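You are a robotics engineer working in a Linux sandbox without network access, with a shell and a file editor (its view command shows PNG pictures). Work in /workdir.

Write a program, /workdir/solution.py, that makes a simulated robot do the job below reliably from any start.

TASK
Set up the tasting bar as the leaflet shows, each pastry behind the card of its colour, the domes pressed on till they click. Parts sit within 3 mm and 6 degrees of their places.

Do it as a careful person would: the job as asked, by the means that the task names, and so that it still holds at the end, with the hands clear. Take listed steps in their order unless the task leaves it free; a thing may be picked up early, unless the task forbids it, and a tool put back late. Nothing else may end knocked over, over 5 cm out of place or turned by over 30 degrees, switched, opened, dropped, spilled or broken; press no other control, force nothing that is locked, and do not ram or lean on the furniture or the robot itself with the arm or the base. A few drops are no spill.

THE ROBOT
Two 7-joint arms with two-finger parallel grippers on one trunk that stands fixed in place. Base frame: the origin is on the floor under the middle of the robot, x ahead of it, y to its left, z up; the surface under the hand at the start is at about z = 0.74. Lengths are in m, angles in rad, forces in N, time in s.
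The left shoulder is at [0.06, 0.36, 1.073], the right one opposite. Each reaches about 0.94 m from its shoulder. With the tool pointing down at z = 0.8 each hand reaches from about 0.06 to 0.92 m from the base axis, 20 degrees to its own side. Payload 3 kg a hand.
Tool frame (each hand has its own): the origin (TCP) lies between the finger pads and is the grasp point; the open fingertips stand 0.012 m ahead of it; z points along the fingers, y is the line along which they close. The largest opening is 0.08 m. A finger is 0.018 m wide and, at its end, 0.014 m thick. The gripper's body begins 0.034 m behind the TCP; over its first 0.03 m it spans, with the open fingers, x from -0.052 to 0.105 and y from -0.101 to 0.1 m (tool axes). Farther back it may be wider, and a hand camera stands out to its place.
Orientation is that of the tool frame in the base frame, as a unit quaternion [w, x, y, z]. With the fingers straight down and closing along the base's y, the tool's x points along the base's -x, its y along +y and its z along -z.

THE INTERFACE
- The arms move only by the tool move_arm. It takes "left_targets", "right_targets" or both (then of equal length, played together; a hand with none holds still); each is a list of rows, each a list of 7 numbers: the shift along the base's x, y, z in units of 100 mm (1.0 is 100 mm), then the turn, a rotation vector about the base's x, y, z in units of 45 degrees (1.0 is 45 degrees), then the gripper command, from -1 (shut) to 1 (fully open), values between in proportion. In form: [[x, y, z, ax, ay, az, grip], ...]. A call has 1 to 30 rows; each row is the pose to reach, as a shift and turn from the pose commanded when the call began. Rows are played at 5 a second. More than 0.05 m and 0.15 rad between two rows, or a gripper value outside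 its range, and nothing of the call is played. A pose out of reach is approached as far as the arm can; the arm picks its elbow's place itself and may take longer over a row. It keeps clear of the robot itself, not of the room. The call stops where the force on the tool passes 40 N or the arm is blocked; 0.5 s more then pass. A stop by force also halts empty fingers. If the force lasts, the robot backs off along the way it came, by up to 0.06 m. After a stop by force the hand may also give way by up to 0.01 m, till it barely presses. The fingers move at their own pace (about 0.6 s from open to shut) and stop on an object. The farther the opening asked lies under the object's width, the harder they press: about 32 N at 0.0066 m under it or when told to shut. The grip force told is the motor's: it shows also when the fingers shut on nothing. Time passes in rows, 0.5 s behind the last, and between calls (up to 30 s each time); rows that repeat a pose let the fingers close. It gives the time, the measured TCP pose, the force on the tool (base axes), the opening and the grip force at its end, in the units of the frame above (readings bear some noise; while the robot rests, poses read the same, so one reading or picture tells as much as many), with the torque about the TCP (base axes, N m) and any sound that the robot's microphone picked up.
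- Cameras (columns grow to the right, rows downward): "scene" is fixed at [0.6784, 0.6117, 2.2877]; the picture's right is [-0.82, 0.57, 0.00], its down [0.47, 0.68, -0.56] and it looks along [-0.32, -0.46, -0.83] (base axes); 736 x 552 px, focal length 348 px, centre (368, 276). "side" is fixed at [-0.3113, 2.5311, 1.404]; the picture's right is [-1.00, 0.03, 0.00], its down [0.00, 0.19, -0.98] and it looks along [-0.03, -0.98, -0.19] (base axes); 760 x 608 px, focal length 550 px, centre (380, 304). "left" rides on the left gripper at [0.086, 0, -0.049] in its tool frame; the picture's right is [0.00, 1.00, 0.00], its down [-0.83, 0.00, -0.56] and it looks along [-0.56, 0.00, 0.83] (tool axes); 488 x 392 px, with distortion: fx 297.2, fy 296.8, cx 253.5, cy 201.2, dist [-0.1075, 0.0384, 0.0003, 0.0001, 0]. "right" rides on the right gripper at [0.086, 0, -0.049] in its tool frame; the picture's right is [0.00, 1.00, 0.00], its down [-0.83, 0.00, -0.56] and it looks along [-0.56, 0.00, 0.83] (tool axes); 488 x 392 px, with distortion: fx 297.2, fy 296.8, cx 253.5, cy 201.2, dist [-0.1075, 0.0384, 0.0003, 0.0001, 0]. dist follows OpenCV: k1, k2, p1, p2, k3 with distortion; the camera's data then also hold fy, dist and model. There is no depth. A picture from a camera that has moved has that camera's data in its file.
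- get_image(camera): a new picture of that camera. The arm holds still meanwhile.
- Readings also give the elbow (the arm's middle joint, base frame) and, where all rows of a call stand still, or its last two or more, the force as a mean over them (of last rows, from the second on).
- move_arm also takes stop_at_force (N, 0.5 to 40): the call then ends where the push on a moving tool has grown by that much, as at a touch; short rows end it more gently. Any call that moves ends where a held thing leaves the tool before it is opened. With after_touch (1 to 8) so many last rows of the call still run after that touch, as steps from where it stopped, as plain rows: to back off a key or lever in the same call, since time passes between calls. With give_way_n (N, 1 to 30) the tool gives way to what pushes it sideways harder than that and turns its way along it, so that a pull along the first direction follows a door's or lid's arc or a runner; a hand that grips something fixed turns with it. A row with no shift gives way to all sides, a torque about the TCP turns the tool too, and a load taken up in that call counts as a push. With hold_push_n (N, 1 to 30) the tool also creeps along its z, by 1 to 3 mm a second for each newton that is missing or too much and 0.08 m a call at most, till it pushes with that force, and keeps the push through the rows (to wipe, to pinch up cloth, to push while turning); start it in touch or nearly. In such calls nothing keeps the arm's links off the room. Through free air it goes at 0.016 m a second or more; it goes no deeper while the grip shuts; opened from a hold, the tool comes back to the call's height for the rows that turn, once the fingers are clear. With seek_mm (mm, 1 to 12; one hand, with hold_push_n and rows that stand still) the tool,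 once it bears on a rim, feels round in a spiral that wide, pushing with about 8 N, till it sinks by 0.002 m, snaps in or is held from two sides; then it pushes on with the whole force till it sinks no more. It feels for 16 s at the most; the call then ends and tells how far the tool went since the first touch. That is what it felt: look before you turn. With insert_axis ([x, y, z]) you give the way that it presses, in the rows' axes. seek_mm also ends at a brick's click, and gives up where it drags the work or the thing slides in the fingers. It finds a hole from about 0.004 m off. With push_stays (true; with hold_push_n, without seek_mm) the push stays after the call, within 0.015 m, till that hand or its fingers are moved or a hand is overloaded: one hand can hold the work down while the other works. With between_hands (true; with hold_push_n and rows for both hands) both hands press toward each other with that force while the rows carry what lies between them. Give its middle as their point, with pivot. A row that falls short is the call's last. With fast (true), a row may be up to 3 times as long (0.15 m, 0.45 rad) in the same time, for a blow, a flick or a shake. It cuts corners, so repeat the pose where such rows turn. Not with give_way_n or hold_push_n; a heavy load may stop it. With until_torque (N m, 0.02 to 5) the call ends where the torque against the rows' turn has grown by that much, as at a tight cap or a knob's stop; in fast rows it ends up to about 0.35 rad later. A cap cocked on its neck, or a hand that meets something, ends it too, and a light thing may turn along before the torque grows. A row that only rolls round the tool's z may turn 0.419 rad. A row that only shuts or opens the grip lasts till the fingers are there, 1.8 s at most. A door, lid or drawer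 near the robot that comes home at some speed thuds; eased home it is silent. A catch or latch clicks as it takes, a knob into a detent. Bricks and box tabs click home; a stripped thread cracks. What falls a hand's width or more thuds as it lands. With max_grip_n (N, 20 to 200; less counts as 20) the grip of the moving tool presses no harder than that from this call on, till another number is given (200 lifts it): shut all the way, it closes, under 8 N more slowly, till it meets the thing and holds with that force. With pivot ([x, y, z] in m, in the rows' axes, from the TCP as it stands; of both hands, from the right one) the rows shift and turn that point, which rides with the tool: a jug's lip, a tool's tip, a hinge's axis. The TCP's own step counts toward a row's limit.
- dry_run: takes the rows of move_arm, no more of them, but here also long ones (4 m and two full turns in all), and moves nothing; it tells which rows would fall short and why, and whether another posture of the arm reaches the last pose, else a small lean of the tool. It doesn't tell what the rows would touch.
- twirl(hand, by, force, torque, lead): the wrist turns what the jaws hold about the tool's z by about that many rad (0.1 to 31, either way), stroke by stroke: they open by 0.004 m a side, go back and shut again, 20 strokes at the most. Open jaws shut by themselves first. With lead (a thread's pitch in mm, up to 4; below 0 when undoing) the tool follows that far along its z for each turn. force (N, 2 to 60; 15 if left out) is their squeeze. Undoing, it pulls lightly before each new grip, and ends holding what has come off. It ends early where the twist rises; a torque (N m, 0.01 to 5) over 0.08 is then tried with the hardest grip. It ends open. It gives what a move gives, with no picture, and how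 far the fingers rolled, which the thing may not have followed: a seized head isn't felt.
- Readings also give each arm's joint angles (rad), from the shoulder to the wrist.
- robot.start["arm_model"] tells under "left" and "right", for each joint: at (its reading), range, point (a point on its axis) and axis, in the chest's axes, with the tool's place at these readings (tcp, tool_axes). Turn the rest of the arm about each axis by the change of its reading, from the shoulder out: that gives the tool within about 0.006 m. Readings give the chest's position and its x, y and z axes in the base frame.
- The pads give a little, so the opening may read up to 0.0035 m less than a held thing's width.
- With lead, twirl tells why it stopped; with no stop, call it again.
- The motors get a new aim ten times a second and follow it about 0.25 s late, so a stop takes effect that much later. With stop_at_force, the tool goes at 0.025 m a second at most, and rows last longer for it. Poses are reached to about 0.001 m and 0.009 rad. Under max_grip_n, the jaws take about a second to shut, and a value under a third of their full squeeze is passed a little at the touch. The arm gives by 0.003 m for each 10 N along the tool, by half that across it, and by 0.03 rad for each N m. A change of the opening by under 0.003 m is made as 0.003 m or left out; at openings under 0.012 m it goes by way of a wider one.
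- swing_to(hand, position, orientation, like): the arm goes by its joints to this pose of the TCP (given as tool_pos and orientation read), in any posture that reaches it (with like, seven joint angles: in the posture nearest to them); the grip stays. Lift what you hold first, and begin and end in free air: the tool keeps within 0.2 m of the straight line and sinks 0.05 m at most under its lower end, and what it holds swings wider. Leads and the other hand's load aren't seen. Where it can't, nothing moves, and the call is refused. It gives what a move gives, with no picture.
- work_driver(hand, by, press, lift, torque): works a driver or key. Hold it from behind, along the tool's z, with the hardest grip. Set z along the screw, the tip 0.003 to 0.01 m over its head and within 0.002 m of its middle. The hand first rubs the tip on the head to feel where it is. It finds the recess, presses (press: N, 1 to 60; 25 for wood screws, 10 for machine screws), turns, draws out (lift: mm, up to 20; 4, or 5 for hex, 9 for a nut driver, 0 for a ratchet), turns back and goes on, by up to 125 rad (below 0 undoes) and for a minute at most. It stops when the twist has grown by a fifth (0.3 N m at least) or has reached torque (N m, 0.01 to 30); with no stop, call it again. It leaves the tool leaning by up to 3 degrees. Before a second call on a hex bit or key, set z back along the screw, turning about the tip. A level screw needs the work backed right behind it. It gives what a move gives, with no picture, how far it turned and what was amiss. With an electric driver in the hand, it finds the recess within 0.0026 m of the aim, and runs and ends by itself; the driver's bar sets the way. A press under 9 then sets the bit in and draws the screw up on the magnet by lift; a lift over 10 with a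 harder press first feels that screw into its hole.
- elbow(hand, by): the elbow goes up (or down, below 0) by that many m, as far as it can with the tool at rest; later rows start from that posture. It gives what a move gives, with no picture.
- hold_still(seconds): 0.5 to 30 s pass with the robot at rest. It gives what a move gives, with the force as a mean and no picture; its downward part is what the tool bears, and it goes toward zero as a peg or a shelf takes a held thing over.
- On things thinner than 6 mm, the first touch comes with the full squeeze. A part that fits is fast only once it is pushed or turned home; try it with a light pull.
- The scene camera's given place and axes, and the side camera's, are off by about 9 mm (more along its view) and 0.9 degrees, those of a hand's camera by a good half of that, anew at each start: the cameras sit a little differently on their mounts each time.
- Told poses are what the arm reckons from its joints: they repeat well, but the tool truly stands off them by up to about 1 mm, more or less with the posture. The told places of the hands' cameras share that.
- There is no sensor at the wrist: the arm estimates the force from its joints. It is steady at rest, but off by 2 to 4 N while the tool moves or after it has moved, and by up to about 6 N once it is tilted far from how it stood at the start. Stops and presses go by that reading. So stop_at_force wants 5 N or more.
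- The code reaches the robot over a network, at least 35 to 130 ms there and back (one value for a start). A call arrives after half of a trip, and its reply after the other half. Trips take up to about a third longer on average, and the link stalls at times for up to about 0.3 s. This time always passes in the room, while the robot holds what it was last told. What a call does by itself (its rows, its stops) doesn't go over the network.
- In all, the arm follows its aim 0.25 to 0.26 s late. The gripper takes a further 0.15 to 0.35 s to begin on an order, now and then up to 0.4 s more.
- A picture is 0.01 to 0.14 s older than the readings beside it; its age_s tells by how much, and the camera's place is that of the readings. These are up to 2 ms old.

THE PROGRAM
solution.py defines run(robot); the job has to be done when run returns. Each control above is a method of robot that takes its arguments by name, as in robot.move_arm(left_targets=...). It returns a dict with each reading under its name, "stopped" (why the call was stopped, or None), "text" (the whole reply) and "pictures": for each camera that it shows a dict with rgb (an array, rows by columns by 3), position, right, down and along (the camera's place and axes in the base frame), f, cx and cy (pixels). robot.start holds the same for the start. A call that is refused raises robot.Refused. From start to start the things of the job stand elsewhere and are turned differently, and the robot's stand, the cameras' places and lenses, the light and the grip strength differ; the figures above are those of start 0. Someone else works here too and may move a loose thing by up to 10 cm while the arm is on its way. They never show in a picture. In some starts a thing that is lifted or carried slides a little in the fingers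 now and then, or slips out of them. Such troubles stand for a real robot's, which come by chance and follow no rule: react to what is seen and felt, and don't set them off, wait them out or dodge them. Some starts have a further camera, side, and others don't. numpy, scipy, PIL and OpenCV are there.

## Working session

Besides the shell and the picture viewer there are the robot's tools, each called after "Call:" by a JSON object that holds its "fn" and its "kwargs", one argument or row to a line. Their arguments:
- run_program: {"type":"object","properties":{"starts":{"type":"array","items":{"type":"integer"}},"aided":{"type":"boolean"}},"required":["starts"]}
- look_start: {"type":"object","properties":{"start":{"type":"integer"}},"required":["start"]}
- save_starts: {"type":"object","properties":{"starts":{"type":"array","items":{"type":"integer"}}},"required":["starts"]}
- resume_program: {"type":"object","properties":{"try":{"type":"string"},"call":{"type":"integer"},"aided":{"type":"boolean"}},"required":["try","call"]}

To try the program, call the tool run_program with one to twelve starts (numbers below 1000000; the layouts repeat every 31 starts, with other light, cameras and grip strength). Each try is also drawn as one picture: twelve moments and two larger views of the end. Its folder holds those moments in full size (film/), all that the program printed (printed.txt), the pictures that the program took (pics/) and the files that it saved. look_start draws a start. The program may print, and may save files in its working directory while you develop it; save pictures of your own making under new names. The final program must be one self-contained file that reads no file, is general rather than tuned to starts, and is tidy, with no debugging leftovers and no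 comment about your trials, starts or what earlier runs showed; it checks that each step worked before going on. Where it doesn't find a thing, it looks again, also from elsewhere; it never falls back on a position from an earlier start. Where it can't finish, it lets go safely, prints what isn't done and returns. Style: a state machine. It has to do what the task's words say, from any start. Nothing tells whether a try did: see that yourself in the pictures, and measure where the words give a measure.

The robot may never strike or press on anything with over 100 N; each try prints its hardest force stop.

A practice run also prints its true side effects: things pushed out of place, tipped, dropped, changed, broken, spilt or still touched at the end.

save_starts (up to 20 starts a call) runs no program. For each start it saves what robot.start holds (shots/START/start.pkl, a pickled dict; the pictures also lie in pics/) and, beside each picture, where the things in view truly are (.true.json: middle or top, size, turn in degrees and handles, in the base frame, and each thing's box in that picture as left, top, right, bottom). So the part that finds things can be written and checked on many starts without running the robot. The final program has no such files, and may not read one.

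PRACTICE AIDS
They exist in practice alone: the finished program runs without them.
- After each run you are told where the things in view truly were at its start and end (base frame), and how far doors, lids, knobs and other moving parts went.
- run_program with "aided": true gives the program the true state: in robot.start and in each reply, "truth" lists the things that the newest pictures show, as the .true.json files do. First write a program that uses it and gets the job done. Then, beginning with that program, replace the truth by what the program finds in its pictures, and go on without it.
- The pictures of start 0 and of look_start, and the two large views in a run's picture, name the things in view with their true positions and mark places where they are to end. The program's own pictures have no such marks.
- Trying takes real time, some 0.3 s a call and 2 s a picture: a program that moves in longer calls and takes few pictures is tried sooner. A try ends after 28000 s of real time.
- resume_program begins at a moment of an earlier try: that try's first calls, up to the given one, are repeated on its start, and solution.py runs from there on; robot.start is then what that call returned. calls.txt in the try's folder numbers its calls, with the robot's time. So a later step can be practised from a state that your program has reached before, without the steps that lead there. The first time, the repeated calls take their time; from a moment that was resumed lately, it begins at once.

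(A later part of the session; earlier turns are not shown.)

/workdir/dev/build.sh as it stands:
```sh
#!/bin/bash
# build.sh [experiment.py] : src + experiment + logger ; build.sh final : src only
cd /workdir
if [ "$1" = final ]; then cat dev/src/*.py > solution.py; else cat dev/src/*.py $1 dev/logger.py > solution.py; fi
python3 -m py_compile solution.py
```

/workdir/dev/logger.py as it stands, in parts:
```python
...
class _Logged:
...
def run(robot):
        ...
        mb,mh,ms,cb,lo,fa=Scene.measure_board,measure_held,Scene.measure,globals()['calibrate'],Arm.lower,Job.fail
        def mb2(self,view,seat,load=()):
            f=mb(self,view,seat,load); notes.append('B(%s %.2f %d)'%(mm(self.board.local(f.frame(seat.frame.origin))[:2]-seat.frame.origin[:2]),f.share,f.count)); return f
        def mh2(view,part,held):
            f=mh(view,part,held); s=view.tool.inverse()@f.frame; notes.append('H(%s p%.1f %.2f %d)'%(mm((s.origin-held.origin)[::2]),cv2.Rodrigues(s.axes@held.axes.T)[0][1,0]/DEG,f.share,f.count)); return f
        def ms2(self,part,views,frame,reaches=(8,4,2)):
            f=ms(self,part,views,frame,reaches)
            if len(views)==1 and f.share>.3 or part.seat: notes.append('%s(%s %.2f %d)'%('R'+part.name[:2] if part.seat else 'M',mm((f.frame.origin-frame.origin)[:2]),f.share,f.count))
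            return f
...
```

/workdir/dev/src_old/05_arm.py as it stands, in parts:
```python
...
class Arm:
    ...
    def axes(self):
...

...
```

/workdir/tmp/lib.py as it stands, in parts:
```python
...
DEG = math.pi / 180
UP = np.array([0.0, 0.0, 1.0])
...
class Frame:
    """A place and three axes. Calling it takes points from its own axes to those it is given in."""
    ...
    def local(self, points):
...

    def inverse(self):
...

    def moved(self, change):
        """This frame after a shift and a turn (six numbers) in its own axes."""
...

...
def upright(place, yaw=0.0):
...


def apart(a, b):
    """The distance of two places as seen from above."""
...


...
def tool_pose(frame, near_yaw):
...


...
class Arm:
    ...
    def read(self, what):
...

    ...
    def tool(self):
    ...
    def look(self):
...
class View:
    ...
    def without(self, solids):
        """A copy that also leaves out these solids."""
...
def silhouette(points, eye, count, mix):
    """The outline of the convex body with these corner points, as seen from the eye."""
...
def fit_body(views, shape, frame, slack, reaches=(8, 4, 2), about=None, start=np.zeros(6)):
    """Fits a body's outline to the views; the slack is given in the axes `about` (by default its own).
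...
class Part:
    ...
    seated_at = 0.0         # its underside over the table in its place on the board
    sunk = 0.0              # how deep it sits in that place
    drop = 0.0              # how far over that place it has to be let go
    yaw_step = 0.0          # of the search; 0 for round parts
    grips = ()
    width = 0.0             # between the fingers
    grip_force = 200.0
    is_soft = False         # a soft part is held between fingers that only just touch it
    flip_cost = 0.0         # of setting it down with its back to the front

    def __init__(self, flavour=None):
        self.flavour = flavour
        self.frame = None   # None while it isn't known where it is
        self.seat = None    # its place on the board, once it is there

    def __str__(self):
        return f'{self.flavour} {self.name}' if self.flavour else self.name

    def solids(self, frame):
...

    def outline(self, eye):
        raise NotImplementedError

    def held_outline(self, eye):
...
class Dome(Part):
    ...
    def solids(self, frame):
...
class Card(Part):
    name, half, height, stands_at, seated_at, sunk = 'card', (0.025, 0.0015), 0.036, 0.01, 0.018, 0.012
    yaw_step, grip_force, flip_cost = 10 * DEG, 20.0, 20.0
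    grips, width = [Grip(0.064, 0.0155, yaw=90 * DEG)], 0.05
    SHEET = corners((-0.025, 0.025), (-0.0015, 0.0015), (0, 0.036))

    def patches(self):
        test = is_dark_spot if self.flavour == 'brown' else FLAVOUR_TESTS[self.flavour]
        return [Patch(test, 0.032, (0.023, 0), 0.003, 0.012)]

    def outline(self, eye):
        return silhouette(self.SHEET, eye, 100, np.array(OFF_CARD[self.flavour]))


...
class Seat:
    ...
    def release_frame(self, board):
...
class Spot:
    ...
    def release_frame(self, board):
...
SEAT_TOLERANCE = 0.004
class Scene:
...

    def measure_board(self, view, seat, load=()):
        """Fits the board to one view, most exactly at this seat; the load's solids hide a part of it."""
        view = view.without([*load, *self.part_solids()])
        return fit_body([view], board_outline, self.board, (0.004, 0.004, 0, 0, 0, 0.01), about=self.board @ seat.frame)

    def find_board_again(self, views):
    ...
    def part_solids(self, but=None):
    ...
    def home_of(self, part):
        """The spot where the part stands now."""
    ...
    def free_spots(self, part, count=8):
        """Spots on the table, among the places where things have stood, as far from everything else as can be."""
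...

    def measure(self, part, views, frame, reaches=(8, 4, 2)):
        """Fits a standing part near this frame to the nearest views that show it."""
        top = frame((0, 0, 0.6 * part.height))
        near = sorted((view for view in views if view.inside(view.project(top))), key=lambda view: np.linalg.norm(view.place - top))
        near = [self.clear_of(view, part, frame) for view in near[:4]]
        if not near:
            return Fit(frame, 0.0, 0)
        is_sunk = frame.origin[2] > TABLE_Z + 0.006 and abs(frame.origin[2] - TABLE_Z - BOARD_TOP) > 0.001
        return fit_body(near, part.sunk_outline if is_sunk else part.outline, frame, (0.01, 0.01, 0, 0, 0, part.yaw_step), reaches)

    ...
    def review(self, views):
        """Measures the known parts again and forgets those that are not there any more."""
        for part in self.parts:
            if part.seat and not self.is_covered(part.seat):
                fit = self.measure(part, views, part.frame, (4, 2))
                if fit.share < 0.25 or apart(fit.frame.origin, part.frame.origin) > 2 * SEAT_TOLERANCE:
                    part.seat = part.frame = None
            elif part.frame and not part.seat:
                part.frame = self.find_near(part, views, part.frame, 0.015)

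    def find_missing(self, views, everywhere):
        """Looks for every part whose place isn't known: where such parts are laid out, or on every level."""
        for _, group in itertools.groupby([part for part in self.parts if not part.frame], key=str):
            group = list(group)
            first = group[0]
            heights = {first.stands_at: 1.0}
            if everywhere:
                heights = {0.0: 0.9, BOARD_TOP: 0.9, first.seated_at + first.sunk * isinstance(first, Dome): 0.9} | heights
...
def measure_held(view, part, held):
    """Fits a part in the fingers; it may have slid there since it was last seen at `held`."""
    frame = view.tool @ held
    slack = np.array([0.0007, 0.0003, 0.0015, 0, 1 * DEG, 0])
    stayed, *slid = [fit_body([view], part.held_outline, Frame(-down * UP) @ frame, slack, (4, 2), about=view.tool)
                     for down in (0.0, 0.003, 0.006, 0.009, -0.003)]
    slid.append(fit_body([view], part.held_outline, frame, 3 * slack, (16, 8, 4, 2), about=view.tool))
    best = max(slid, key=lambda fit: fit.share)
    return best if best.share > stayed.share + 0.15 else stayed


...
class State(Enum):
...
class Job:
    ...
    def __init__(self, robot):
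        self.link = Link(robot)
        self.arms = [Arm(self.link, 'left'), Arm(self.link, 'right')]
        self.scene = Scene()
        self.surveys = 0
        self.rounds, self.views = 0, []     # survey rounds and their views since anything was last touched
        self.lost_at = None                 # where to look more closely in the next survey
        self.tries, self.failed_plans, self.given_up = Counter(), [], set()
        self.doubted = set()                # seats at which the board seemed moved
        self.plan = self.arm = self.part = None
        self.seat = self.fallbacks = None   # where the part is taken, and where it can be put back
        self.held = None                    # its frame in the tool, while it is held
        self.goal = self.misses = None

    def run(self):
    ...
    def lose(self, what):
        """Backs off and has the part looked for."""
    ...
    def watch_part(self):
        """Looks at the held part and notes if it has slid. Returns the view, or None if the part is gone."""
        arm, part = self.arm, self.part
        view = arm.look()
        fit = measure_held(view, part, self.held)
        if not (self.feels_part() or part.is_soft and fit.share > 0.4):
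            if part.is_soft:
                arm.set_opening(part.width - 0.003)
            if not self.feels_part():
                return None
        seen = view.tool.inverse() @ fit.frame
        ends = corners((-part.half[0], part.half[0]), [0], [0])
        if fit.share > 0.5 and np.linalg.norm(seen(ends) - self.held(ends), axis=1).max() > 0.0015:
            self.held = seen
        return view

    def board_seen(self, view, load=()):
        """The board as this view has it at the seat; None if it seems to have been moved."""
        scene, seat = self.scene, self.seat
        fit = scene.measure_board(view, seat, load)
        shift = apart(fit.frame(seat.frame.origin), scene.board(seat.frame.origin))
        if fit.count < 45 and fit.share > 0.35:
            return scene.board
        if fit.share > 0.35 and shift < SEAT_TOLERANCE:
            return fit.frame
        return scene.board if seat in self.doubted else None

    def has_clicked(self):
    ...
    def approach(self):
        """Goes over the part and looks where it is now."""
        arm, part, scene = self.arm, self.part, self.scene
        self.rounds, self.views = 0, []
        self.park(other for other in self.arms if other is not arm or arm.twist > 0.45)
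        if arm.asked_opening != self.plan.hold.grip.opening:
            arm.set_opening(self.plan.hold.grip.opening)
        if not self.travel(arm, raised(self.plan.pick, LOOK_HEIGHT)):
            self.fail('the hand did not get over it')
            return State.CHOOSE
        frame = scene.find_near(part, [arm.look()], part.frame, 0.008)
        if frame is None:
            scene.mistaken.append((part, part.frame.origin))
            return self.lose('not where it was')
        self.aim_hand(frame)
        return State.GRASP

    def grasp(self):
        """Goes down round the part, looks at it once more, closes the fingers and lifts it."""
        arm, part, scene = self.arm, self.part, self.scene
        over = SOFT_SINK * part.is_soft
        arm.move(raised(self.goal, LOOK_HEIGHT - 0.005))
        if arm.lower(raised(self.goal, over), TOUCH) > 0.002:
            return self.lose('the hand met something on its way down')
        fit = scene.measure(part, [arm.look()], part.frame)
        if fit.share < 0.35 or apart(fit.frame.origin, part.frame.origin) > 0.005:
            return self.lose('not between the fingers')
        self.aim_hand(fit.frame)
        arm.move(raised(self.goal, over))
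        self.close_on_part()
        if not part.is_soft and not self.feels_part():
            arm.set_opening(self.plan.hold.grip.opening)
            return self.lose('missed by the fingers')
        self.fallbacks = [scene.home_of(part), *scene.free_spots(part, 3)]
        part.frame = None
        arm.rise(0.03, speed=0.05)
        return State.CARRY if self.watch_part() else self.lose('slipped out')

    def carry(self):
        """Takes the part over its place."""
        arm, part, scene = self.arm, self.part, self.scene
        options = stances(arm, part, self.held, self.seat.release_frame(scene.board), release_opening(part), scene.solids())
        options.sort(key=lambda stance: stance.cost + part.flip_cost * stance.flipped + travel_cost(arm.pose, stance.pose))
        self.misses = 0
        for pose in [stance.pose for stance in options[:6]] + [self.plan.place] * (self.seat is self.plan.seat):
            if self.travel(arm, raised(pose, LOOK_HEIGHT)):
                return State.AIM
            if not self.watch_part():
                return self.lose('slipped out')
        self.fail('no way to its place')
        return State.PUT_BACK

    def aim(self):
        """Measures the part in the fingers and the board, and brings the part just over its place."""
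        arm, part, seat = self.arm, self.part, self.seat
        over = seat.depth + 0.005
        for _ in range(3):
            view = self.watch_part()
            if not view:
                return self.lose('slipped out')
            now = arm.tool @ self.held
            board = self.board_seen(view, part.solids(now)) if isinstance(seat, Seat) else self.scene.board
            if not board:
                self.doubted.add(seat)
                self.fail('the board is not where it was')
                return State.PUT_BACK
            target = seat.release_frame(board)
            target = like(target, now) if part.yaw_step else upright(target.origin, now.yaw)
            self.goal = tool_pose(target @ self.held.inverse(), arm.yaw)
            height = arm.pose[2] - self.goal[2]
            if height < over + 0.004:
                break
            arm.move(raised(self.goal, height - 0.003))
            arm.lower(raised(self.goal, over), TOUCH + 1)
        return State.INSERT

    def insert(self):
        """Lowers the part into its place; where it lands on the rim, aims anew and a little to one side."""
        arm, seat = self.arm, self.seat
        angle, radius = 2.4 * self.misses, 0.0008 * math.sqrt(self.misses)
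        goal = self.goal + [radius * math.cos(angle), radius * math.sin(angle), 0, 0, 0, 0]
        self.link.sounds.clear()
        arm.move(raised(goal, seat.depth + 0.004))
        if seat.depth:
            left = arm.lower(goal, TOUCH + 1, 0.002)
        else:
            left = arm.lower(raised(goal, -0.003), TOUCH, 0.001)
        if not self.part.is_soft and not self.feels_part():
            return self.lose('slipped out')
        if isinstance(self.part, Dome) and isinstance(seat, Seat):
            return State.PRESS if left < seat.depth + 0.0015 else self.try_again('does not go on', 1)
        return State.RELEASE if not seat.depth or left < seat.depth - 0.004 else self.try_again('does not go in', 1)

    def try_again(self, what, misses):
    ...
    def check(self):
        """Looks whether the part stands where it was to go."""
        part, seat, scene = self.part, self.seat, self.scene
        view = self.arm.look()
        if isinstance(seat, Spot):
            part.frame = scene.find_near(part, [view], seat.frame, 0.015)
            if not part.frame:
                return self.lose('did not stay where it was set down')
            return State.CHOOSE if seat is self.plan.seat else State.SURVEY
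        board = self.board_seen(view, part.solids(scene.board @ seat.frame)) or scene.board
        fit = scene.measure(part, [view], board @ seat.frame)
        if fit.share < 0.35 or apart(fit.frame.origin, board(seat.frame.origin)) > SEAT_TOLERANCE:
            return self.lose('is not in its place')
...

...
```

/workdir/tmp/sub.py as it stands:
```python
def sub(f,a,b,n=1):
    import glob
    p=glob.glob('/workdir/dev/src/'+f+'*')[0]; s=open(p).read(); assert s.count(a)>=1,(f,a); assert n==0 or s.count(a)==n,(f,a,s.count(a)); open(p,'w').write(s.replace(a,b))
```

View /workdir/tmp/a.png

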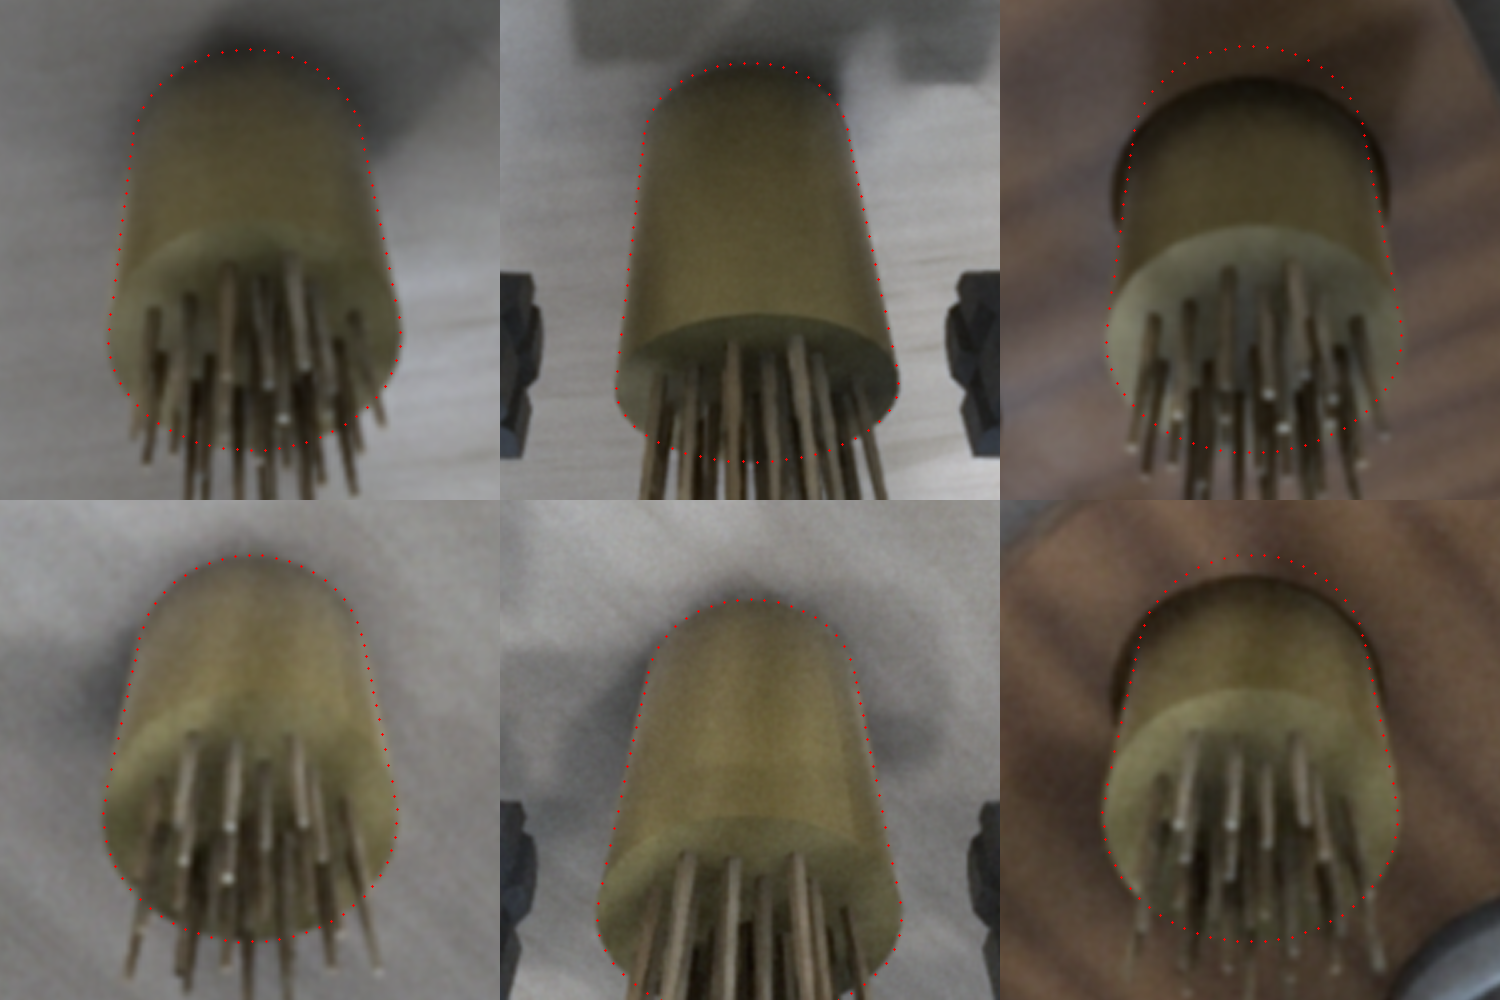

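```bash
cd /workdir && python3 - <<'E'
import sys; sys.path.insert(0,'tmp')
from sub import sub
sub('25','''    def outline(self, eye):
        return silhouette(self.BODY, eye, 80, np.array([0.0, -1.0, 1.0]))
''','''    def outline(self, eye, redder=0.0):
        return silhouette(self.BODY, eye, 80, np.array([redder, -1.0 - redder, 1.0]))

    def held_outline(self, eye):
        outline = self.outline(eye, 0.6)
        return outline[outline[:, 2] < 0.0455]

    def sunk_outline(self, eye):
        outline = self.outline(eye, 1.2)
        return outline[outline[:, 2] > self.sunk]
''')
sub('25','''    flip_cost = 0.0         # of setting it down with its back to the front
''','''    play = 0.0015           # how far it may be off its aim and still go in
    flip_cost = 0.0         # of setting it down with its back to the front
''')
sub('25',"yaw_step, grip_force, flip_cost = 10 * DEG, 20.0, 20.0","yaw_step, grip_force, play, flip_cost = 10 * DEG, 20.0, 0.0, 20.0")
sub('30','''    frame = view.tool @ held
    slack = np.array([0.0007, 0.0003, 0.0015, 0, 1 * DEG, 0])
    stayed, *slid = [fit_body([view], part.held_outline, Frame(-down * UP) @ frame, slack, (4, 2), about=view.tool)
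                     for down in (0.0, 0.003, 0.006, 0.009, -0.003)]
    slid.append(fit_body([view], part.held_outline, frame, 3 * slack, (16, 8, 4, 2), about=view.tool))
    best = max(slid, key=lambda fit: fit.share)
    return best if best.share > stayed.share + 0.15 else stayed''','''    def fit(down, ahead, up, reaches):
        slack = (ahead, 0.0003, up, 0, 1 * DEG, 0.1 * part.yaw_step)
        return fit_body([view], part.held_outline, Frame(-down * UP) @ view.tool @ held, slack, reaches, about=level)

    level = upright(view.tool.origin, tool_pose(view.tool, 0.0)[3])
    stayed = fit(0.0, 0.0007, 0.0, (4, 2))
    slid = [fit(down, 0.0002, 0.0015, (4, 2)) for down in (0.003, 0.006, 0.009, -0.003)] + [fit(0.0, 0.002, 0.004, (16, 8, 4, 2))]
    best = max(slid, key=lambda fit: fit.share)
    return best if best.share > stayed.share + 0.15 else stayed''')
sub('30','''    def measure_board(self, view, seat, load=()):
        """Fits the board to one view, most exactly at this seat; the load's solids hide a part of it."""
        view = view.without([*load, *self.part_solids()])
        return fit_body([view], board_outline, self.board, (0.004, 0.004, 0, 0, 0, 0.01), about=self.board @ seat.frame)
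''','''    def measure_board(self, view, board, seat, load):
        """Fits the board to one view, most exactly at this seat; the load's solids hide a part of it."""
        view = view.without([*load, *self.part_solids()])
        return fit_body([view], board_outline, board, (0.002, 0.002, 0, 0, 0, 0.004), about=board @ seat.frame)
''')
sub('30','''    def measure(self, part, views, frame, reaches=(8, 4, 2)):
        """Fits a standing part near this frame to the nearest views that show it."""''','''    def measure(self, part, views, frame, reaches=(8, 4, 2), may_turn=True):
        """Fits a standing part near this frame to the nearest views that show it."""''')
sub('30','''        return fit_body(near, part.sunk_outline if is_sunk else part.outline, frame, (0.01, 0.01, 0, 0, 0, part.yaw_step), reaches)''',
'''        slack = (0.01, 0.01, 0, 0, 0, part.yaw_step * may_turn)
        return fit_body(near, part.sunk_outline if is_sunk else part.outline, frame, slack, reaches)''')
sub('50','fit = scene.measure(part, [arm.look()], part.frame)','fit = scene.measure(part, [arm.look()], part.frame, may_turn=False)')
sub('50',"axis=1).max() > 0.0015:","axis=1).max() > part.play:")
sub('50','''    def board_seen(self, view, load=()):
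        """The board as this view has it at the seat; None if it seems to have been moved."""
        scene, seat = self.scene, self.seat
        fit = scene.measure_board(view, seat, load)
        shift = apart(fit.frame(seat.frame.origin), scene.board(seat.frame.origin))
        if fit.count < 45 and fit.share > 0.35:
            return scene.board
        if fit.share > 0.35 and shift < SEAT_TOLERANCE:
            return fit.frame
        return scene.board if seat in self.doubted else None
''','''    def watch_board(self, view, load):
        """Notes where this view has the board at the seat. Returns False if the board seems to have been moved."""
        scene, seat = self.scene, self.seat
        fit = scene.measure_board(view, self.board, seat, load)
        if fit.share < 0.35 or apart(fit.frame(seat.frame.origin), scene.board(seat.frame.origin)) > SEAT_TOLERANCE:
            return seat in self.doubted or fit.count < 10 and self.board is not scene.board
        if fit.count > 25:
            self.board = fit.frame
        return True
''')
sub('50','''        self.goal = self.misses = None
''','''        self.board = None                   # the board as this hand's camera has it
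        self.known_poses = {}               # tool poses that are known to have the part at a seat
        self.goal = self.misses = None
''')
sub('50','''        self.fallbacks = [scene.home_of(part), *scene.free_spots(part, 3)]
''','''        self.fallbacks = [scene.home_of(part), *scene.free_spots(part, 3)]
        self.known_poses = {self.seat: [self.plan.place], self.fallbacks[0]: [self.goal]}
''')
sub('50','''        self.misses = 0
        for pose in [stance.pose for stance in options[:6]] + [self.plan.place] * (self.seat is self.plan.seat):''','''        self.board, self.misses = scene.board, 0
        for pose in [stance.pose for stance in options[:6]] + self.known_poses.get(self.seat, []):''')
sub('50','''            board = self.board_seen(view, part.solids(now)) if isinstance(seat, Seat) else self.scene.board
            if not board:
''','''            if isinstance(seat, Seat) and not self.watch_board(view, part.solids(now)):
''')
sub('50','target = seat.release_frame(board)','target = seat.release_frame(self.board)')
sub('50','''            return State.PRESS if left < seat.depth + 0.0015 else self.try_again('does not go on', 1)
        return State.RELEASE if not seat.depth or left < seat.depth - 0.004 else self.try_again('does not go in', 1)
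''','''            return State.PRESS if left < seat.depth + 0.008 else self.try_again('does not go on', 1)
        if not seat.depth or left < seat.depth - 0.004:
            return State.RELEASE
        if left > seat.depth + 0.001:
            self.held = arm.tool.inverse() @ Frame((seat.depth - left) * UP) @ arm.tool @ self.held
        return self.try_again('does not go in', 1)
''')
sub('50','''        board = self.board_seen(view, part.solids(scene.board @ seat.frame)) or scene.board
        fit = scene.measure(part, [view], board @ seat.frame)
        if fit.share < 0.35 or apart(fit.frame.origin, board(seat.frame.origin)) > SEAT_TOLERANCE:''','''        self.watch_board(view, part.solids(self.board @ seat.frame))
        fit = scene.measure(part, [view], self.board @ seat.frame)
        if fit.share < 0.35 or apart(fit.frame.origin, self.board(seat.frame.origin)) > SEAT_TOLERANCE:''')
sub('50','''part.frame, 0.008)
        if frame is None:
            scene.mistaken.append((part, part.frame.origin))
            return self.lose('not where it was')
''','''part.frame, 0.015)
        if frame is None:
            scene.mistaken.append((part, part.frame.origin))
            return self.lose('not where it was')
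        if apart(frame.origin, part.frame.origin) > 0.005:
            self.tries[part] += 1
            part.frame = frame
            return State.CHOOSE
''')
s=open('dev/logger.py').read()
s=s.replace('''def mb2(self,view,seat,load=()):
            f=mb(self,view,seat,load);''','''def mb2(self,view,board,seat,load):
            f=mb(self,view,board,seat,load);''')
s=s.replace('''def ms2(self,part,views,frame,reaches=(8,4,2)):
            f=ms(self,part,views,frame,reaches)''','''def ms2(self,part,views,frame,*a,**k):
            f=ms(self,part,views,frame,*a,**k)''')
s=s.replace('''notes.append('H(%s p%.1f %.2f %d)'%(mm((s.origin-held.origin)[::2]),cv2.Rodrigues(s.axes@held.axes.T)[0][1,0]/DEG,f.share,f.count)); return f''',
'''lv=upright(view.tool.origin,tool_pose(view.tool,0)[3]); o=view.tool@held; rv=cv2.Rodrigues(lv.axes.T@f.frame.axes@o.axes.T@lv.axes)[0][:,0]/DEG
            notes.append('H(%s p%.1f y%.1f %.2f %d)'%(mm((lv.local(f.frame.origin)-lv.local(o.origin))[::2]),rv[1],rv[2],f.share,f.count)); return f''').replace("s=view.tool.inverse()@f.frame; lv","lv")
open('dev/logger.py','w').write(s)
E
grep -n "def mh2" -A3 dev/logger.py; dev/build.sh dev/none.py; sed -n '/^def find_route/,/return None/p' dev/src/35_reach.py
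```

```text
38:        def mh2(view,part,held):
39-            f=mh(view,part,held); lv=upright(view.tool.origin,tool_pose(view.tool,0)[3]); o=view.tool@held; rv=cv2.Rodrigues(lv.axes.T@f.frame.axes@o.axes.T@lv.axes)[0][:,0]/DEG
40-            notes.append('H(%s p%.1f y%.1f %.2f %d)'%(mm((lv.local(f.frame.origin)-lv.local(o.origin))[::2]),rv[1],rv[2],f.share,f.count)); return f
41-        def ms2(self,part,views,frame,*a,**k):
def find_route(arm, start, goal, solids, body):
    """Waypoints from start to goal: up, across at the lowest height that is clear, and down. None if there are none."""
    def pulled_in(pose, pitch_share):
        inward = unit((arm.shoulder - pose[:3]) * [1, 1, 0])
        distance = apart(pose, arm.shoulder)
        return np.r_[pose[:3] + (distance - np.clip(distance, 0.5, 0.66)) * inward, pose[3], pose[4:] * pitch_share]

    def is_clear(waypoints, margin):
        poses = np.array(spaced(waypoints, 0.015, 0.12))
        return ease(arm, poses).min() > least_ease and clearance(poses, body, solids, arm).min() > margin

    ends = np.array([start, goal])
    least_ease = min(0.0, ease(arm, ends).min() - 0.1)
    start_gap, goal_gap = np.minimum(clearance(ends, body, solids, arm) - 0.003, 0.002)
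    for lift in (0.0, 0.015, 0.03, 0.05, 0.07, 0.09, 0.12, 0.15, 0.19, 0.24, 0.3):
        a, b = (raised(end, max(0.0, ends[:, 2].min() + lift - end[2])) for end in ends)
        if not (is_clear([start, a], start_gap) and is_clear([b, goal], goal_gap)):
            break
        for way in ([a, b], [a, raised(b, a[2] - b[2]), b], [a, pulled_in(a, 1), pulled_in(b, 1), b],
                    [a, pulled_in(a, 0), pulled_in(b, 0), b]):
            if is_clear(way, 0.014):
                return way + [goal]
    return None
```

Call:
{"fn": "run_program", "kwargs": {
  "starts": [1,4,5,6,19,23,25,28],
  "aided": true
}}

```text
start 1: the program ran to its end; ended at 977 s after 696 calls; force stops 0; side effects: none; picture: runs/023_start1/film.png
truly, at the start (base frame, m): tasting board middle [0.62, 0.05, 0.755], turned -90.0 degrees; sample cup middle [0.475, 0.196, 0.75], turned -74.0 degrees; green bakpia pastry middle [0.885, 0.172, 0.756], turned 91.0 degrees; green flavour card middle [0.786, -0.136, 0.768], turned -87.0 degrees; sample cup middle [0.622, 0.479, 0.75], turned 165.0 degrees; yellow bakpia pastry middle [0.883, 0.292, 0.756], turned 91.0 degrees; yellow flavour card middle [0.794, -0.295, 0.768], turned -87.0 degrees; sample cup middle [0.465, 0.433, 0.75], turned -16.0 degrees; purple bakpia pastry middle [0.886, 0.112, 0.756], turned 91.0 degrees; purple flavour card middle [0.782, -0.056, 0.768], turned -87.0 degrees; sample cup middle [0.473, 0.3, 0.75], turned 94.0 degrees; brown bakpia pastry middle [0.884, 0.232, 0.756], turned 91.0 degrees; brown flavour card middle [0.79, -0.215, 0.768], turned -87.0 degrees; sign rod middle [0.788, 0.164, 0.813], turned 80.0 degrees; sign rod middle [0.775, 0.095, 0.813], turned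 80.0 degrees; tasting sign middle [0.387, 0.033, 0.762], turned 148.0 degrees
truly, at the end (base frame, m): tasting board middle [0.62, 0.05, 0.755], turned -90.0 degrees; sample cup middle [0.62, 0.118, 0.772], turned -74.0 degrees; green bakpia pastry middle [0.62, 0.199, 0.779], turned 52.0 degrees; green flavour card middle [0.567, 0.195, 0.776], turned -90.0 degrees; sample cup middle [0.62, 0.196, 0.772], turned 168.0 degrees; yellow bakpia pastry middle [0.622, 0.121, 0.779], turned 88.0 degrees; yellow flavour card middle [0.568, 0.118, 0.776], turned -90.0 degrees; sample cup middle [0.62, -0.039, 0.772], turned -16.0 degrees; purple bakpia pastry middle [0.619, 0.04, 0.779], turned 147.0 degrees; purple flavour card middle [0.567, 0.039, 0.776], turned -90.0 degrees; sample cup middle [0.619, 0.039, 0.772], turned 95.0 degrees; brown bakpia pastry middle [0.621, -0.037, 0.779], turned 61.0 degrees; brown flavour card middle [0.568, -0.039, 0.776], turned -89.0 degrees; sign rod middle [0.675, -0.049, 0.819], turned 80.0 degrees; sign rod middle [0.675, 0.15, 0.819], turned 79.0 degrees; tasting sign middle [0.378, 0.016, 0.749], turned 148.0 degrees
sign: slipped out
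Not done: sign

start 4: the program ran to its end; ended at 1247 s after 878 calls; force stops 0; side effects: none; picture: runs/023_start4/film.png
truly, at the start (base frame, m): tasting board middle [0.613, 0.045, 0.755], turned 94.0 degrees; sample cup middle [0.568, 0.444, 0.75], turned -27.0 degrees; green bakpia pastry middle [0.846, 0.261, 0.756], turned 91.0 degrees; green flavour card middle [0.783, -0.147, 0.768], turned -89.0 degrees; sample cup middle [0.564, 0.337, 0.75], turned -149.0 degrees; yellow bakpia pastry middle [0.844, 0.381, 0.756], turned 91.0 degrees; yellow flavour card middle [0.786, -0.307, 0.768], turned -89.0 degrees; sample cup middle [0.455, 0.267, 0.75], turned 38.0 degrees; purple bakpia pastry middle [0.847, 0.201, 0.756], turned 91.0 degrees; purple flavour card middle [0.782, -0.067, 0.768], turned -89.0 degrees; sample cup middle [0.731, 0.408, 0.75], turned -145.0 degrees; brown bakpia pastry middle [0.845, 0.321, 0.756], turned 91.0 degrees; brown flavour card middle [0.784, -0.227, 0.768], turned -89.0 degrees; sign rod middle [0.759, 0.108, 0.813], turned 108.0 degrees; sign rod middle [0.781, 0.041, 0.813], turned 108.0 degrees; tasting sign middle [0.489, -0.071, 0.762], turned -92.0 degrees
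truly, at the end (base frame, m): tasting board middle [0.613, 0.045, 0.755], turned 94.0 degrees; sample cup middle [0.623, -0.099, 0.772], turned -24.0 degrees; green bakpia pastry middle [0.622, -0.097, 0.779], turned 94.0 degrees; green flavour card middle [0.674, -0.096, 0.776], turned -86.0 degrees; sample cup middle [0.608, 0.134, 0.772], turned -145.0 degrees; yellow bakpia pastry middle [0.618, -0.022, 0.779], turned 96.0 degrees; yellow flavour card middle [0.67, -0.018, 0.776], turned -86.0 degrees; sample cup middle [0.618, -0.021, 0.772], turned 42.0 degrees; purple bakpia pastry middle [0.611, 0.059, 0.779], turned 94.0 degrees; purple flavour card middle [0.664, 0.059, 0.776], turned -86.0 degrees; sample cup middle [0.612, 0.057, 0.772], turned -142.0 degrees; brown bakpia pastry middle [0.607, 0.134, 0.779], turned 94.0 degrees; brown flavour card middle [0.66, 0.137, 0.776], turned -86.0 degrees; sign rod middle [0.551, 0.141, 0.819], turned 112.0 degrees; sign rod middle [0.565, -0.058, 0.819], turned 115.0 degrees; tasting sign middle [0.489, -0.071, 0.762], turned -92.0 degrees
green pastry: slipped out
sign: not between the fingers
sign: not between the fingers
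sign: not between the fingers
Not done: sign

start 5: the program ran to its end; ended at 1396 s after 1050 calls; force stops 0; side effects: none; picture: runs/023_start5/film.png
truly, at the start (base frame, m): tasting board middle [0.62, 0.053, 0.755], turned -93.0 degrees; sample cup middle [0.53, 0.377, 0.75], turned 37.0 degrees; green bakpia pastry middle [0.893, 0.156, 0.756], turned 104.0 degrees; green flavour card middle [0.766, -0.149, 0.768], turned -86.0 degrees; sample cup middle [0.406, 0.356, 0.75], turned 112.0 degrees; yellow bakpia pastry middle [0.864, 0.273, 0.756], turned 104.0 degrees; yellow flavour card middle [0.777, -0.309, 0.768], turned -86.0 degrees; sample cup middle [0.44, 0.143, 0.75], turned -149.0 degrees; purple bakpia pastry middle [0.908, 0.098, 0.756], turned 104.0 degrees; purple flavour card middle [0.761, -0.069, 0.768], turned -86.0 degrees; sample cup middle [0.657, 0.338, 0.75], turned 154.0 degrees; brown bakpia pastry middle [0.879, 0.214, 0.756], turned 104.0 degrees; brown flavour card middle [0.772, -0.229, 0.768], turned -86.0 degrees; sign rod middle [0.753, 0.156, 0.813], turned 83.0 degrees; sign rod middle [0.744, 0.086, 0.813], turned 83.0 degrees; tasting sign middle [0.359, 0.266, 0.762], turned 169.0 degrees
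truly, at the end (base frame, m): tasting board middle [0.622, 0.053, 0.755], turned -92.0 degrees; sample cup middle [0.625, 0.121, 0.772], turned 35.0 degrees; green bakpia pastry middle [0.628, 0.201, 0.779], turned 43.0 degrees; green flavour card middle [0.574, 0.2, 0.776], turned -92.0 degrees; sample cup middle [0.62, -0.036, 0.772], turned 111.0 degrees; yellow bakpia pastry middle [0.622, 0.122, 0.779], turned 103.0 degrees; yellow flavour card middle [0.572, 0.122, 0.776], turned -92.0 degrees; sample cup middle [0.622, 0.041, 0.772], turned -151.0 degrees; purple bakpia pastry middle [0.908, 0.098, 0.756], turned 104.0 degrees; purple flavour card middle [0.57, 0.043, 0.776], turned -92.0 degrees; sample cup middle [0.628, 0.198, 0.772], turned 153.0 degrees; brown bakpia pastry middle [0.622, -0.036, 0.779], turned 144.0 degrees; sign rod middle [0.674, -0.049, 0.82], turned 79.0 degrees; sign rod middle [0.681, 0.152, 0.82], turned 81.0 degrees; tasting sign middle [0.678, 0.051, 0.893], turned -92.0 degrees; toothpick pot middle [0.616, -0.112, 0.788], turned -100.0 degrees
purple pastry: the hand did not get over it
purple pastry: the hand did not get over it
purple pastry: the hand did not get over it
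purple pastry: the hand did not get over it
purple pastry: the hand did not get over it
purple pastry: the hand did not get over it
purple pastry: the hand did not get over it
brown card: the board is not where it was
brown card: did not stay where it was set down
brown card: not where it was
brown card: not where it was
brown card: not where it was
brown card: not where it was
Not done: purple pastry
Not done: dome
Not done: brown card

start 6: the program ran to its end; ended at 1098 s after 832 calls; force stops 0; side effects: none; picture: runs/023_start6/film.png
truly, at the start (base frame, m): tasting board middle [0.628, -0.043, 0.755], turned -92.0 degrees; sample cup middle [0.726, 0.395, 0.75], turned -100.0 degrees; green bakpia pastry middle [0.827, 0.157, 0.756], turned 87.0 degrees; green flavour card middle [0.747, -0.228, 0.768], turned -90.0 degrees; sample cup middle [0.47, 0.305, 0.75], turned -62.0 degrees; yellow bakpia pastry middle [0.832, 0.277, 0.756], turned 87.0 degrees; yellow flavour card middle [0.746, -0.388, 0.768], turned -90.0 degrees; sample cup middle [0.383, 0.029, 0.75], turned 58.0 degrees; purple bakpia pastry middle [0.824, 0.097, 0.756], turned 87.0 degrees; purple flavour card middle [0.747, -0.148, 0.768], turned -90.0 degrees; sample cup middle [0.656, 0.298, 0.75], turned 149.0 degrees; brown bakpia pastry middle [0.829, 0.217, 0.756], turned 87.0 degrees; brown flavour card middle [0.746, -0.308, 0.768], turned -90.0 degrees; sign rod middle [0.769, 0.013, 0.813], turned 90.0 degrees; sign rod middle [0.77, -0.057, 0.813], turned 90.0 degrees; tasting sign middle [0.379, -0.085, 0.762], turned -155.0 degrees
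truly, at the end (base frame, m): tasting board middle [0.628, -0.043, 0.755], turned -92.0 degrees; sample cup middle [0.631, 0.102, 0.772], turned -104.0 degrees; green bakpia pastry middle [0.631, 0.1, 0.779], turned 79.0 degrees; green flavour card middle [0.579, 0.104, 0.776], turned -92.0 degrees; sample cup middle [0.626, -0.132, 0.772], turned -64.0 degrees; yellow bakpia pastry middle [0.629, 0.024, 0.779], turned 85.0 degrees; yellow flavour card middle [0.578, 0.025, 0.776], turned -92.0 degrees; sample cup middle [0.63, 0.024, 0.772], turned 57.0 degrees; purple bakpia pastry middle [0.626, -0.053, 0.779], turned 87.0 degrees; purple flavour card middle [0.575, -0.052, 0.776], turned -91.0 degrees; sample cup middle [0.627, -0.054, 0.772], turned 154.0 degrees; brown bakpia pastry middle [0.628, -0.132, 0.779], turned 83.0 degrees; brown flavour card middle [0.573, -0.131, 0.776], turned -91.0 degrees; sign rod middle [0.686, 0.056, 0.82], turned 89.0 degrees; sign rod middle [0.679, -0.145, 0.82], turned 87.0 degrees; tasting sign middle [0.682, -0.045, 0.893], turned 88.0 degrees
cup: slipped out
cup: slipped out
cup: slipped out
purple card: the hand did not get over it

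start 19: the program ran to its end; ended at 1237 s after 897 calls; force stops 0; side effects: none; picture: runs/023_start19/film.png
truly, at the start (base frame, m): tasting board middle [0.608, 0.188, 0.755], turned -91.0 degrees; sample cup middle [0.66, 0.447, 0.75], turned 97.0 degrees; green bakpia pastry middle [0.756, 0.357, 0.756], turned 85.0 degrees; green flavour card middle [0.78, -0.04, 0.768], turned -90.0 degrees; sample cup middle [0.894, 0.332, 0.75], turned 179.0 degrees; yellow bakpia pastry middle [0.766, 0.476, 0.756], turned 85.0 degrees; yellow flavour card middle [0.78, -0.2, 0.768], turned -90.0 degrees; sample cup middle [0.372, 0.548, 0.75], turned 140.0 degrees; purple bakpia pastry middle [0.751, 0.297, 0.756], turned 85.0 degrees; purple flavour card middle [0.78, 0.04, 0.768], turned -90.0 degrees; sample cup middle [0.379, 0.263, 0.75], turned -148.0 degrees; brown bakpia pastry middle [0.761, 0.417, 0.756], turned 85.0 degrees; brown flavour card middle [0.78, -0.12, 0.768], turned -90.0 degrees; sign rod middle [0.741, 0.197, 0.813], turned 105.0 degrees; sign rod middle [0.759, 0.129, 0.813], turned 105.0 degrees; tasting sign middle [0.504, 0.161, 0.762], turned -89.0 degrees
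truly, at the end (base frame, m): tasting board middle [0.608, 0.188, 0.755], turned -91.0 degrees; sample cup middle [0.611, 0.333, 0.772], turned 95.0 degrees; green flavour card middle [0.558, 0.334, 0.776], turned -91.0 degrees; sample cup middle [0.606, 0.099, 0.772], turned -163.0 degrees; yellow bakpia pastry middle [0.61, 0.254, 0.779], turned 81.0 degrees; yellow flavour card middle [0.557, 0.255, 0.776], turned -91.0 degrees; sample cup middle [0.61, 0.254, 0.772], turned 142.0 degrees; purple bakpia pastry middle [0.608, 0.177, 0.779], turned 93.0 degrees; purple flavour card middle [0.555, 0.177, 0.776], turned -91.0 degrees; sample cup middle [0.608, 0.176, 0.772], turned -149.0 degrees; brown bakpia pastry middle [0.608, 0.099, 0.779], turned 93.0 degrees; brown flavour card middle [0.553, 0.099, 0.776], turned -91.0 degrees; sign rod middle [0.665, 0.286, 0.819], turned 104.0 degrees; sign rod middle [0.602, -0.094, 0.748], turned 161.0 degrees; tasting sign middle [0.504, 0.161, 0.762], turned -89.0 degrees; toothpick pot middle [0.603, 0.022, 0.788], turned 45.0 degrees
cup: slipped out
purple pastry: slipped out
brown pastry: slipped out
green card: no way to its place
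rod: slipped out
Not done: rod
Not done: sign

start 23: the program ran to its end; ended at 949 s after 706 calls; force stops 0; side effects: none; picture: runs/023_start23/film.png
truly, at the start (base frame, m): tasting board middle [0.607, 0.096, 0.755], turned -93.0 degrees; sample cup middle [0.38, 0.203, 0.75], turned 120.0 degrees; green bakpia pastry middle [0.756, 0.251, 0.756], turned 90.0 degrees; green flavour card middle [0.786, -0.149, 0.768], turned -88.0 degrees; sample cup middle [0.639, 0.441, 0.75], turned 1.0 degrees; yellow bakpia pastry middle [0.756, 0.371, 0.756], turned 90.0 degrees; yellow flavour card middle [0.791, -0.309, 0.768], turned -88.0 degrees; sample cup middle [0.857, 0.368, 0.75], turned 15.0 degrees; purple bakpia pastry middle [0.756, 0.191, 0.756], turned 90.0 degrees; purple flavour card middle [0.783, -0.069, 0.768], turned -88.0 degrees; sample cup middle [0.901, 0.091, 0.75], turned -138.0 degrees; brown bakpia pastry middle [0.756, 0.311, 0.756], turned 90.0 degrees; brown flavour card middle [0.789, -0.229, 0.768], turned -88.0 degrees; sign rod middle [0.809, 0.096, 0.813], turned 84.0 degrees; sign rod middle [0.802, 0.026, 0.813], turned 84.0 degrees; tasting sign middle [0.459, 0.017, 0.762], turned 88.0 degrees
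truly, at the end (base frame, m): tasting board middle [0.607, 0.096, 0.755], turned -93.0 degrees; sample cup middle [0.612, 0.164, 0.772], turned 116.0 degrees; green bakpia pastry middle [0.616, 0.241, 0.779], turned 86.0 degrees; green flavour card middle [0.563, 0.244, 0.776], turned -93.0 degrees; sample cup middle [0.616, 0.241, 0.772], turned -2.0 degrees; yellow bakpia pastry middle [0.612, 0.164, 0.779], turned 82.0 degrees; yellow flavour card middle [0.559, 0.166, 0.776], turned -93.0 degrees; sample cup middle [0.607, 0.086, 0.772], turned 37.0 degrees; purple bakpia pastry middle [0.606, 0.088, 0.779], turned 81.0 degrees; purple flavour card middle [0.554, 0.088, 0.776], turned -93.0 degrees; sample cup middle [0.901, 0.091, 0.75], turned -138.0 degrees; brown bakpia pastry middle [0.756, 0.311, 0.756], turned 90.0 degrees; brown flavour card middle [0.551, 0.011, 0.776], turned -93.0 degrees; sign rod middle [0.668, 0.193, 0.819], turned 77.0 degrees; sign rod middle [0.656, -0.007, 0.82], turned 78.0 degrees; tasting sign middle [0.662, 0.093, 0.893], turned 87.0 degrees
cup: the hand did not get over it
cup: the hand did not get over it
cup: the hand did not get over it
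cup: the hand did not get over it
cup: the hand did not get over it
cup: the hand did not get over it
cup: the hand did not get over it
sign: not where it was
Not done: cup
Not done: brown pastry
Not done: dome

start 25: the program ran to its end; ended at 1578 s after 1231 calls; force stops 0; side effects: none; picture: runs/023_start25/film.png
truly, at the start (base frame, m): tasting board middle [0.629, -0.015, 0.755], turned -88.0 degrees; sample cup middle [0.475, 0.126, 0.75], turned 66.0 degrees; green bakpia pastry middle [0.799, 0.188, 0.756], turned 90.0 degrees; green flavour card middle [0.778, -0.229, 0.768], turned -89.0 degrees; sample cup middle [0.689, 0.275, 0.75], turned 147.0 degrees; yellow bakpia pastry middle [0.8, 0.308, 0.756], turned 90.0 degrees; yellow flavour card middle [0.782, -0.389, 0.768], turned -89.0 degrees; sample cup middle [0.855, 0.009, 0.75], turned 41.0 degrees; purple bakpia pastry middle [0.799, 0.128, 0.756], turned 90.0 degrees; purple flavour card middle [0.776, -0.15, 0.768], turned -89.0 degrees; sample cup middle [0.63, 0.388, 0.75], turned -29.0 degrees; brown bakpia pastry middle [0.8, 0.248, 0.756], turned 90.0 degrees; brown flavour card middle [0.78, -0.309, 0.768], turned -89.0 degrees; sign rod middle [0.779, 0.016, 0.813], turned 82.0 degrees; sign rod middle [0.77, -0.054, 0.813], turned 82.0 degrees; tasting sign middle [0.434, -0.141, 0.762], turned 107.0 degrees
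truly, at the end (base frame, m): tasting board middle [0.641, -0.015, 0.755], turned -84.0 degrees; sample cup middle [0.626, 0.13, 0.772], turned 71.0 degrees; green bakpia pastry middle [0.625, 0.132, 0.779], turned 87.0 degrees; green flavour card middle [0.574, 0.124, 0.776], turned -84.0 degrees; sample cup middle [0.641, -0.025, 0.772], turned 152.0 degrees; yellow bakpia pastry middle [0.633, 0.052, 0.779], turned 91.0 degrees; yellow flavour card middle [0.582, 0.047, 0.776], turned -84.0 degrees; sample cup middle [0.651, -0.104, 0.772], turned 60.0 degrees; purple bakpia pastry middle [0.641, -0.023, 0.779], turned 95.0 degrees; purple flavour card middle [0.59, -0.031, 0.776], turned -84.0 degrees; sample cup middle [0.633, 0.052, 0.772], turned -24.0 degrees; brown bakpia pastry middle [0.653, -0.103, 0.779], turned 95.0 degrees; brown flavour card middle [0.828, -0.311, 0.755], turned -89.0 degrees; sign rod middle [0.706, -0.109, 0.82], turned 76.0 degrees; sign rod middle [0.685, 0.09, 0.819], turned 80.0 degrees; tasting sign middle [0.695, -0.009, 0.893], turned 96.0 degrees
cup: the hand did not get over it
cup: the hand did not get over it
cup: the hand did not get over it
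dome: not between the fingers
brown card: does not go in
brown card: did not stay where it was set down
yellow card: is not in its place
yellow card: the hand did not get over it
brown card: the hand did not get over it
brown card: the hand did not get over it
brown card: not where it was
brown card: not where it was
brown card: not where it was
Not done: brown card

start 28: the program ran to its end; ended at 1705 s after 1268 calls; force stops 0; side effects: none; picture: runs/023_start28/film.png
truly, at the start (base frame, m): tasting board middle [0.624, 0.087, 0.755], turned -94.0 degrees; sample cup middle [0.738, 0.355, 0.75], turned 10.0 degrees; green bakpia pastry middle [0.907, 0.176, 0.756], turned 84.0 degrees; green flavour card middle [0.78, -0.167, 0.768], turned -92.0 degrees; sample cup middle [0.568, 0.389, 0.75], turned -143.0 degrees; yellow bakpia pastry middle [0.92, 0.296, 0.756], turned 84.0 degrees; yellow flavour card middle [0.773, -0.327, 0.768], turned -92.0 degrees; sample cup middle [0.371, 0.452, 0.75], turned 129.0 degrees; purple bakpia pastry middle [0.9, 0.117, 0.756], turned 84.0 degrees; purple flavour card middle [0.783, -0.087, 0.768], turned -92.0 degrees; sample cup middle [0.82, 0.416, 0.75], turned -26.0 degrees; brown bakpia pastry middle [0.914, 0.236, 0.756], turned 84.0 degrees; brown flavour card middle [0.776, -0.247, 0.768], turned -92.0 degrees; sign rod middle [0.775, 0.205, 0.813], turned 104.0 degrees; sign rod middle [0.792, 0.138, 0.813], turned 104.0 degrees; tasting sign middle [0.368, 0.19, 0.762], turned 112.0 degrees
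truly, at the end (base frame, m): tasting board middle [0.624, 0.087, 0.755], turned -94.0 degrees; sample cup middle [0.628, 0.155, 0.772], turned 7.0 degrees; green bakpia pastry middle [0.631, 0.231, 0.779], turned 179.0 degrees; green flavour card middle [0.582, 0.234, 0.776], turned -94.0 degrees; sample cup middle [0.633, 0.231, 0.772], turned -147.0 degrees; yellow bakpia pastry middle [0.627, 0.155, 0.779], turned 109.0 degrees; yellow flavour card middle [0.576, 0.157, 0.776], turned -94.0 degrees; sample cup middle [0.618, -0.002, 0.772], turned 125.0 degrees; purple bakpia pastry middle [0.9, 0.117, 0.756], turned 84.0 degrees; purple flavour card middle [0.57, 0.079, 0.776], turned -94.0 degrees; sample cup middle [0.624, 0.076, 0.772], turned -30.0 degrees; brown bakpia pastry middle [0.618, -0.002, 0.779], turned 109.0 degrees; brown flavour card middle [0.444, -0.242, 0.741], turned 87.0 degrees; sign rod middle [0.487, 0.483, 0.748], turned 90.0 degrees; sign rod middle [0.459, 0.439, 0.805], turned 100.0 degrees; tasting sign middle [0.368, 0.19, 0.762], turned 112.0 degrees
purple pastry: the hand met something on its way down
purple pastry: the hand did not get over it
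purple pastry: the hand did not get over it
purple pastry: the hand did not get over it
purple pastry: the hand did not get over it
purple pastry: the hand did not get over it
purple pastry: the hand did not get over it
brown card: does not go in
brown card: does not go in
brown card: no way to its place
brown card: did not stay where it was set down
brown card: not where it was
brown card: not where it was
brown card: not where it was
rod: slipped out
rod: not where it was
Not done: purple pastry
Not done: dome
Not done: brown card
Not done: rod
Not done: rod
Not done: sign
```

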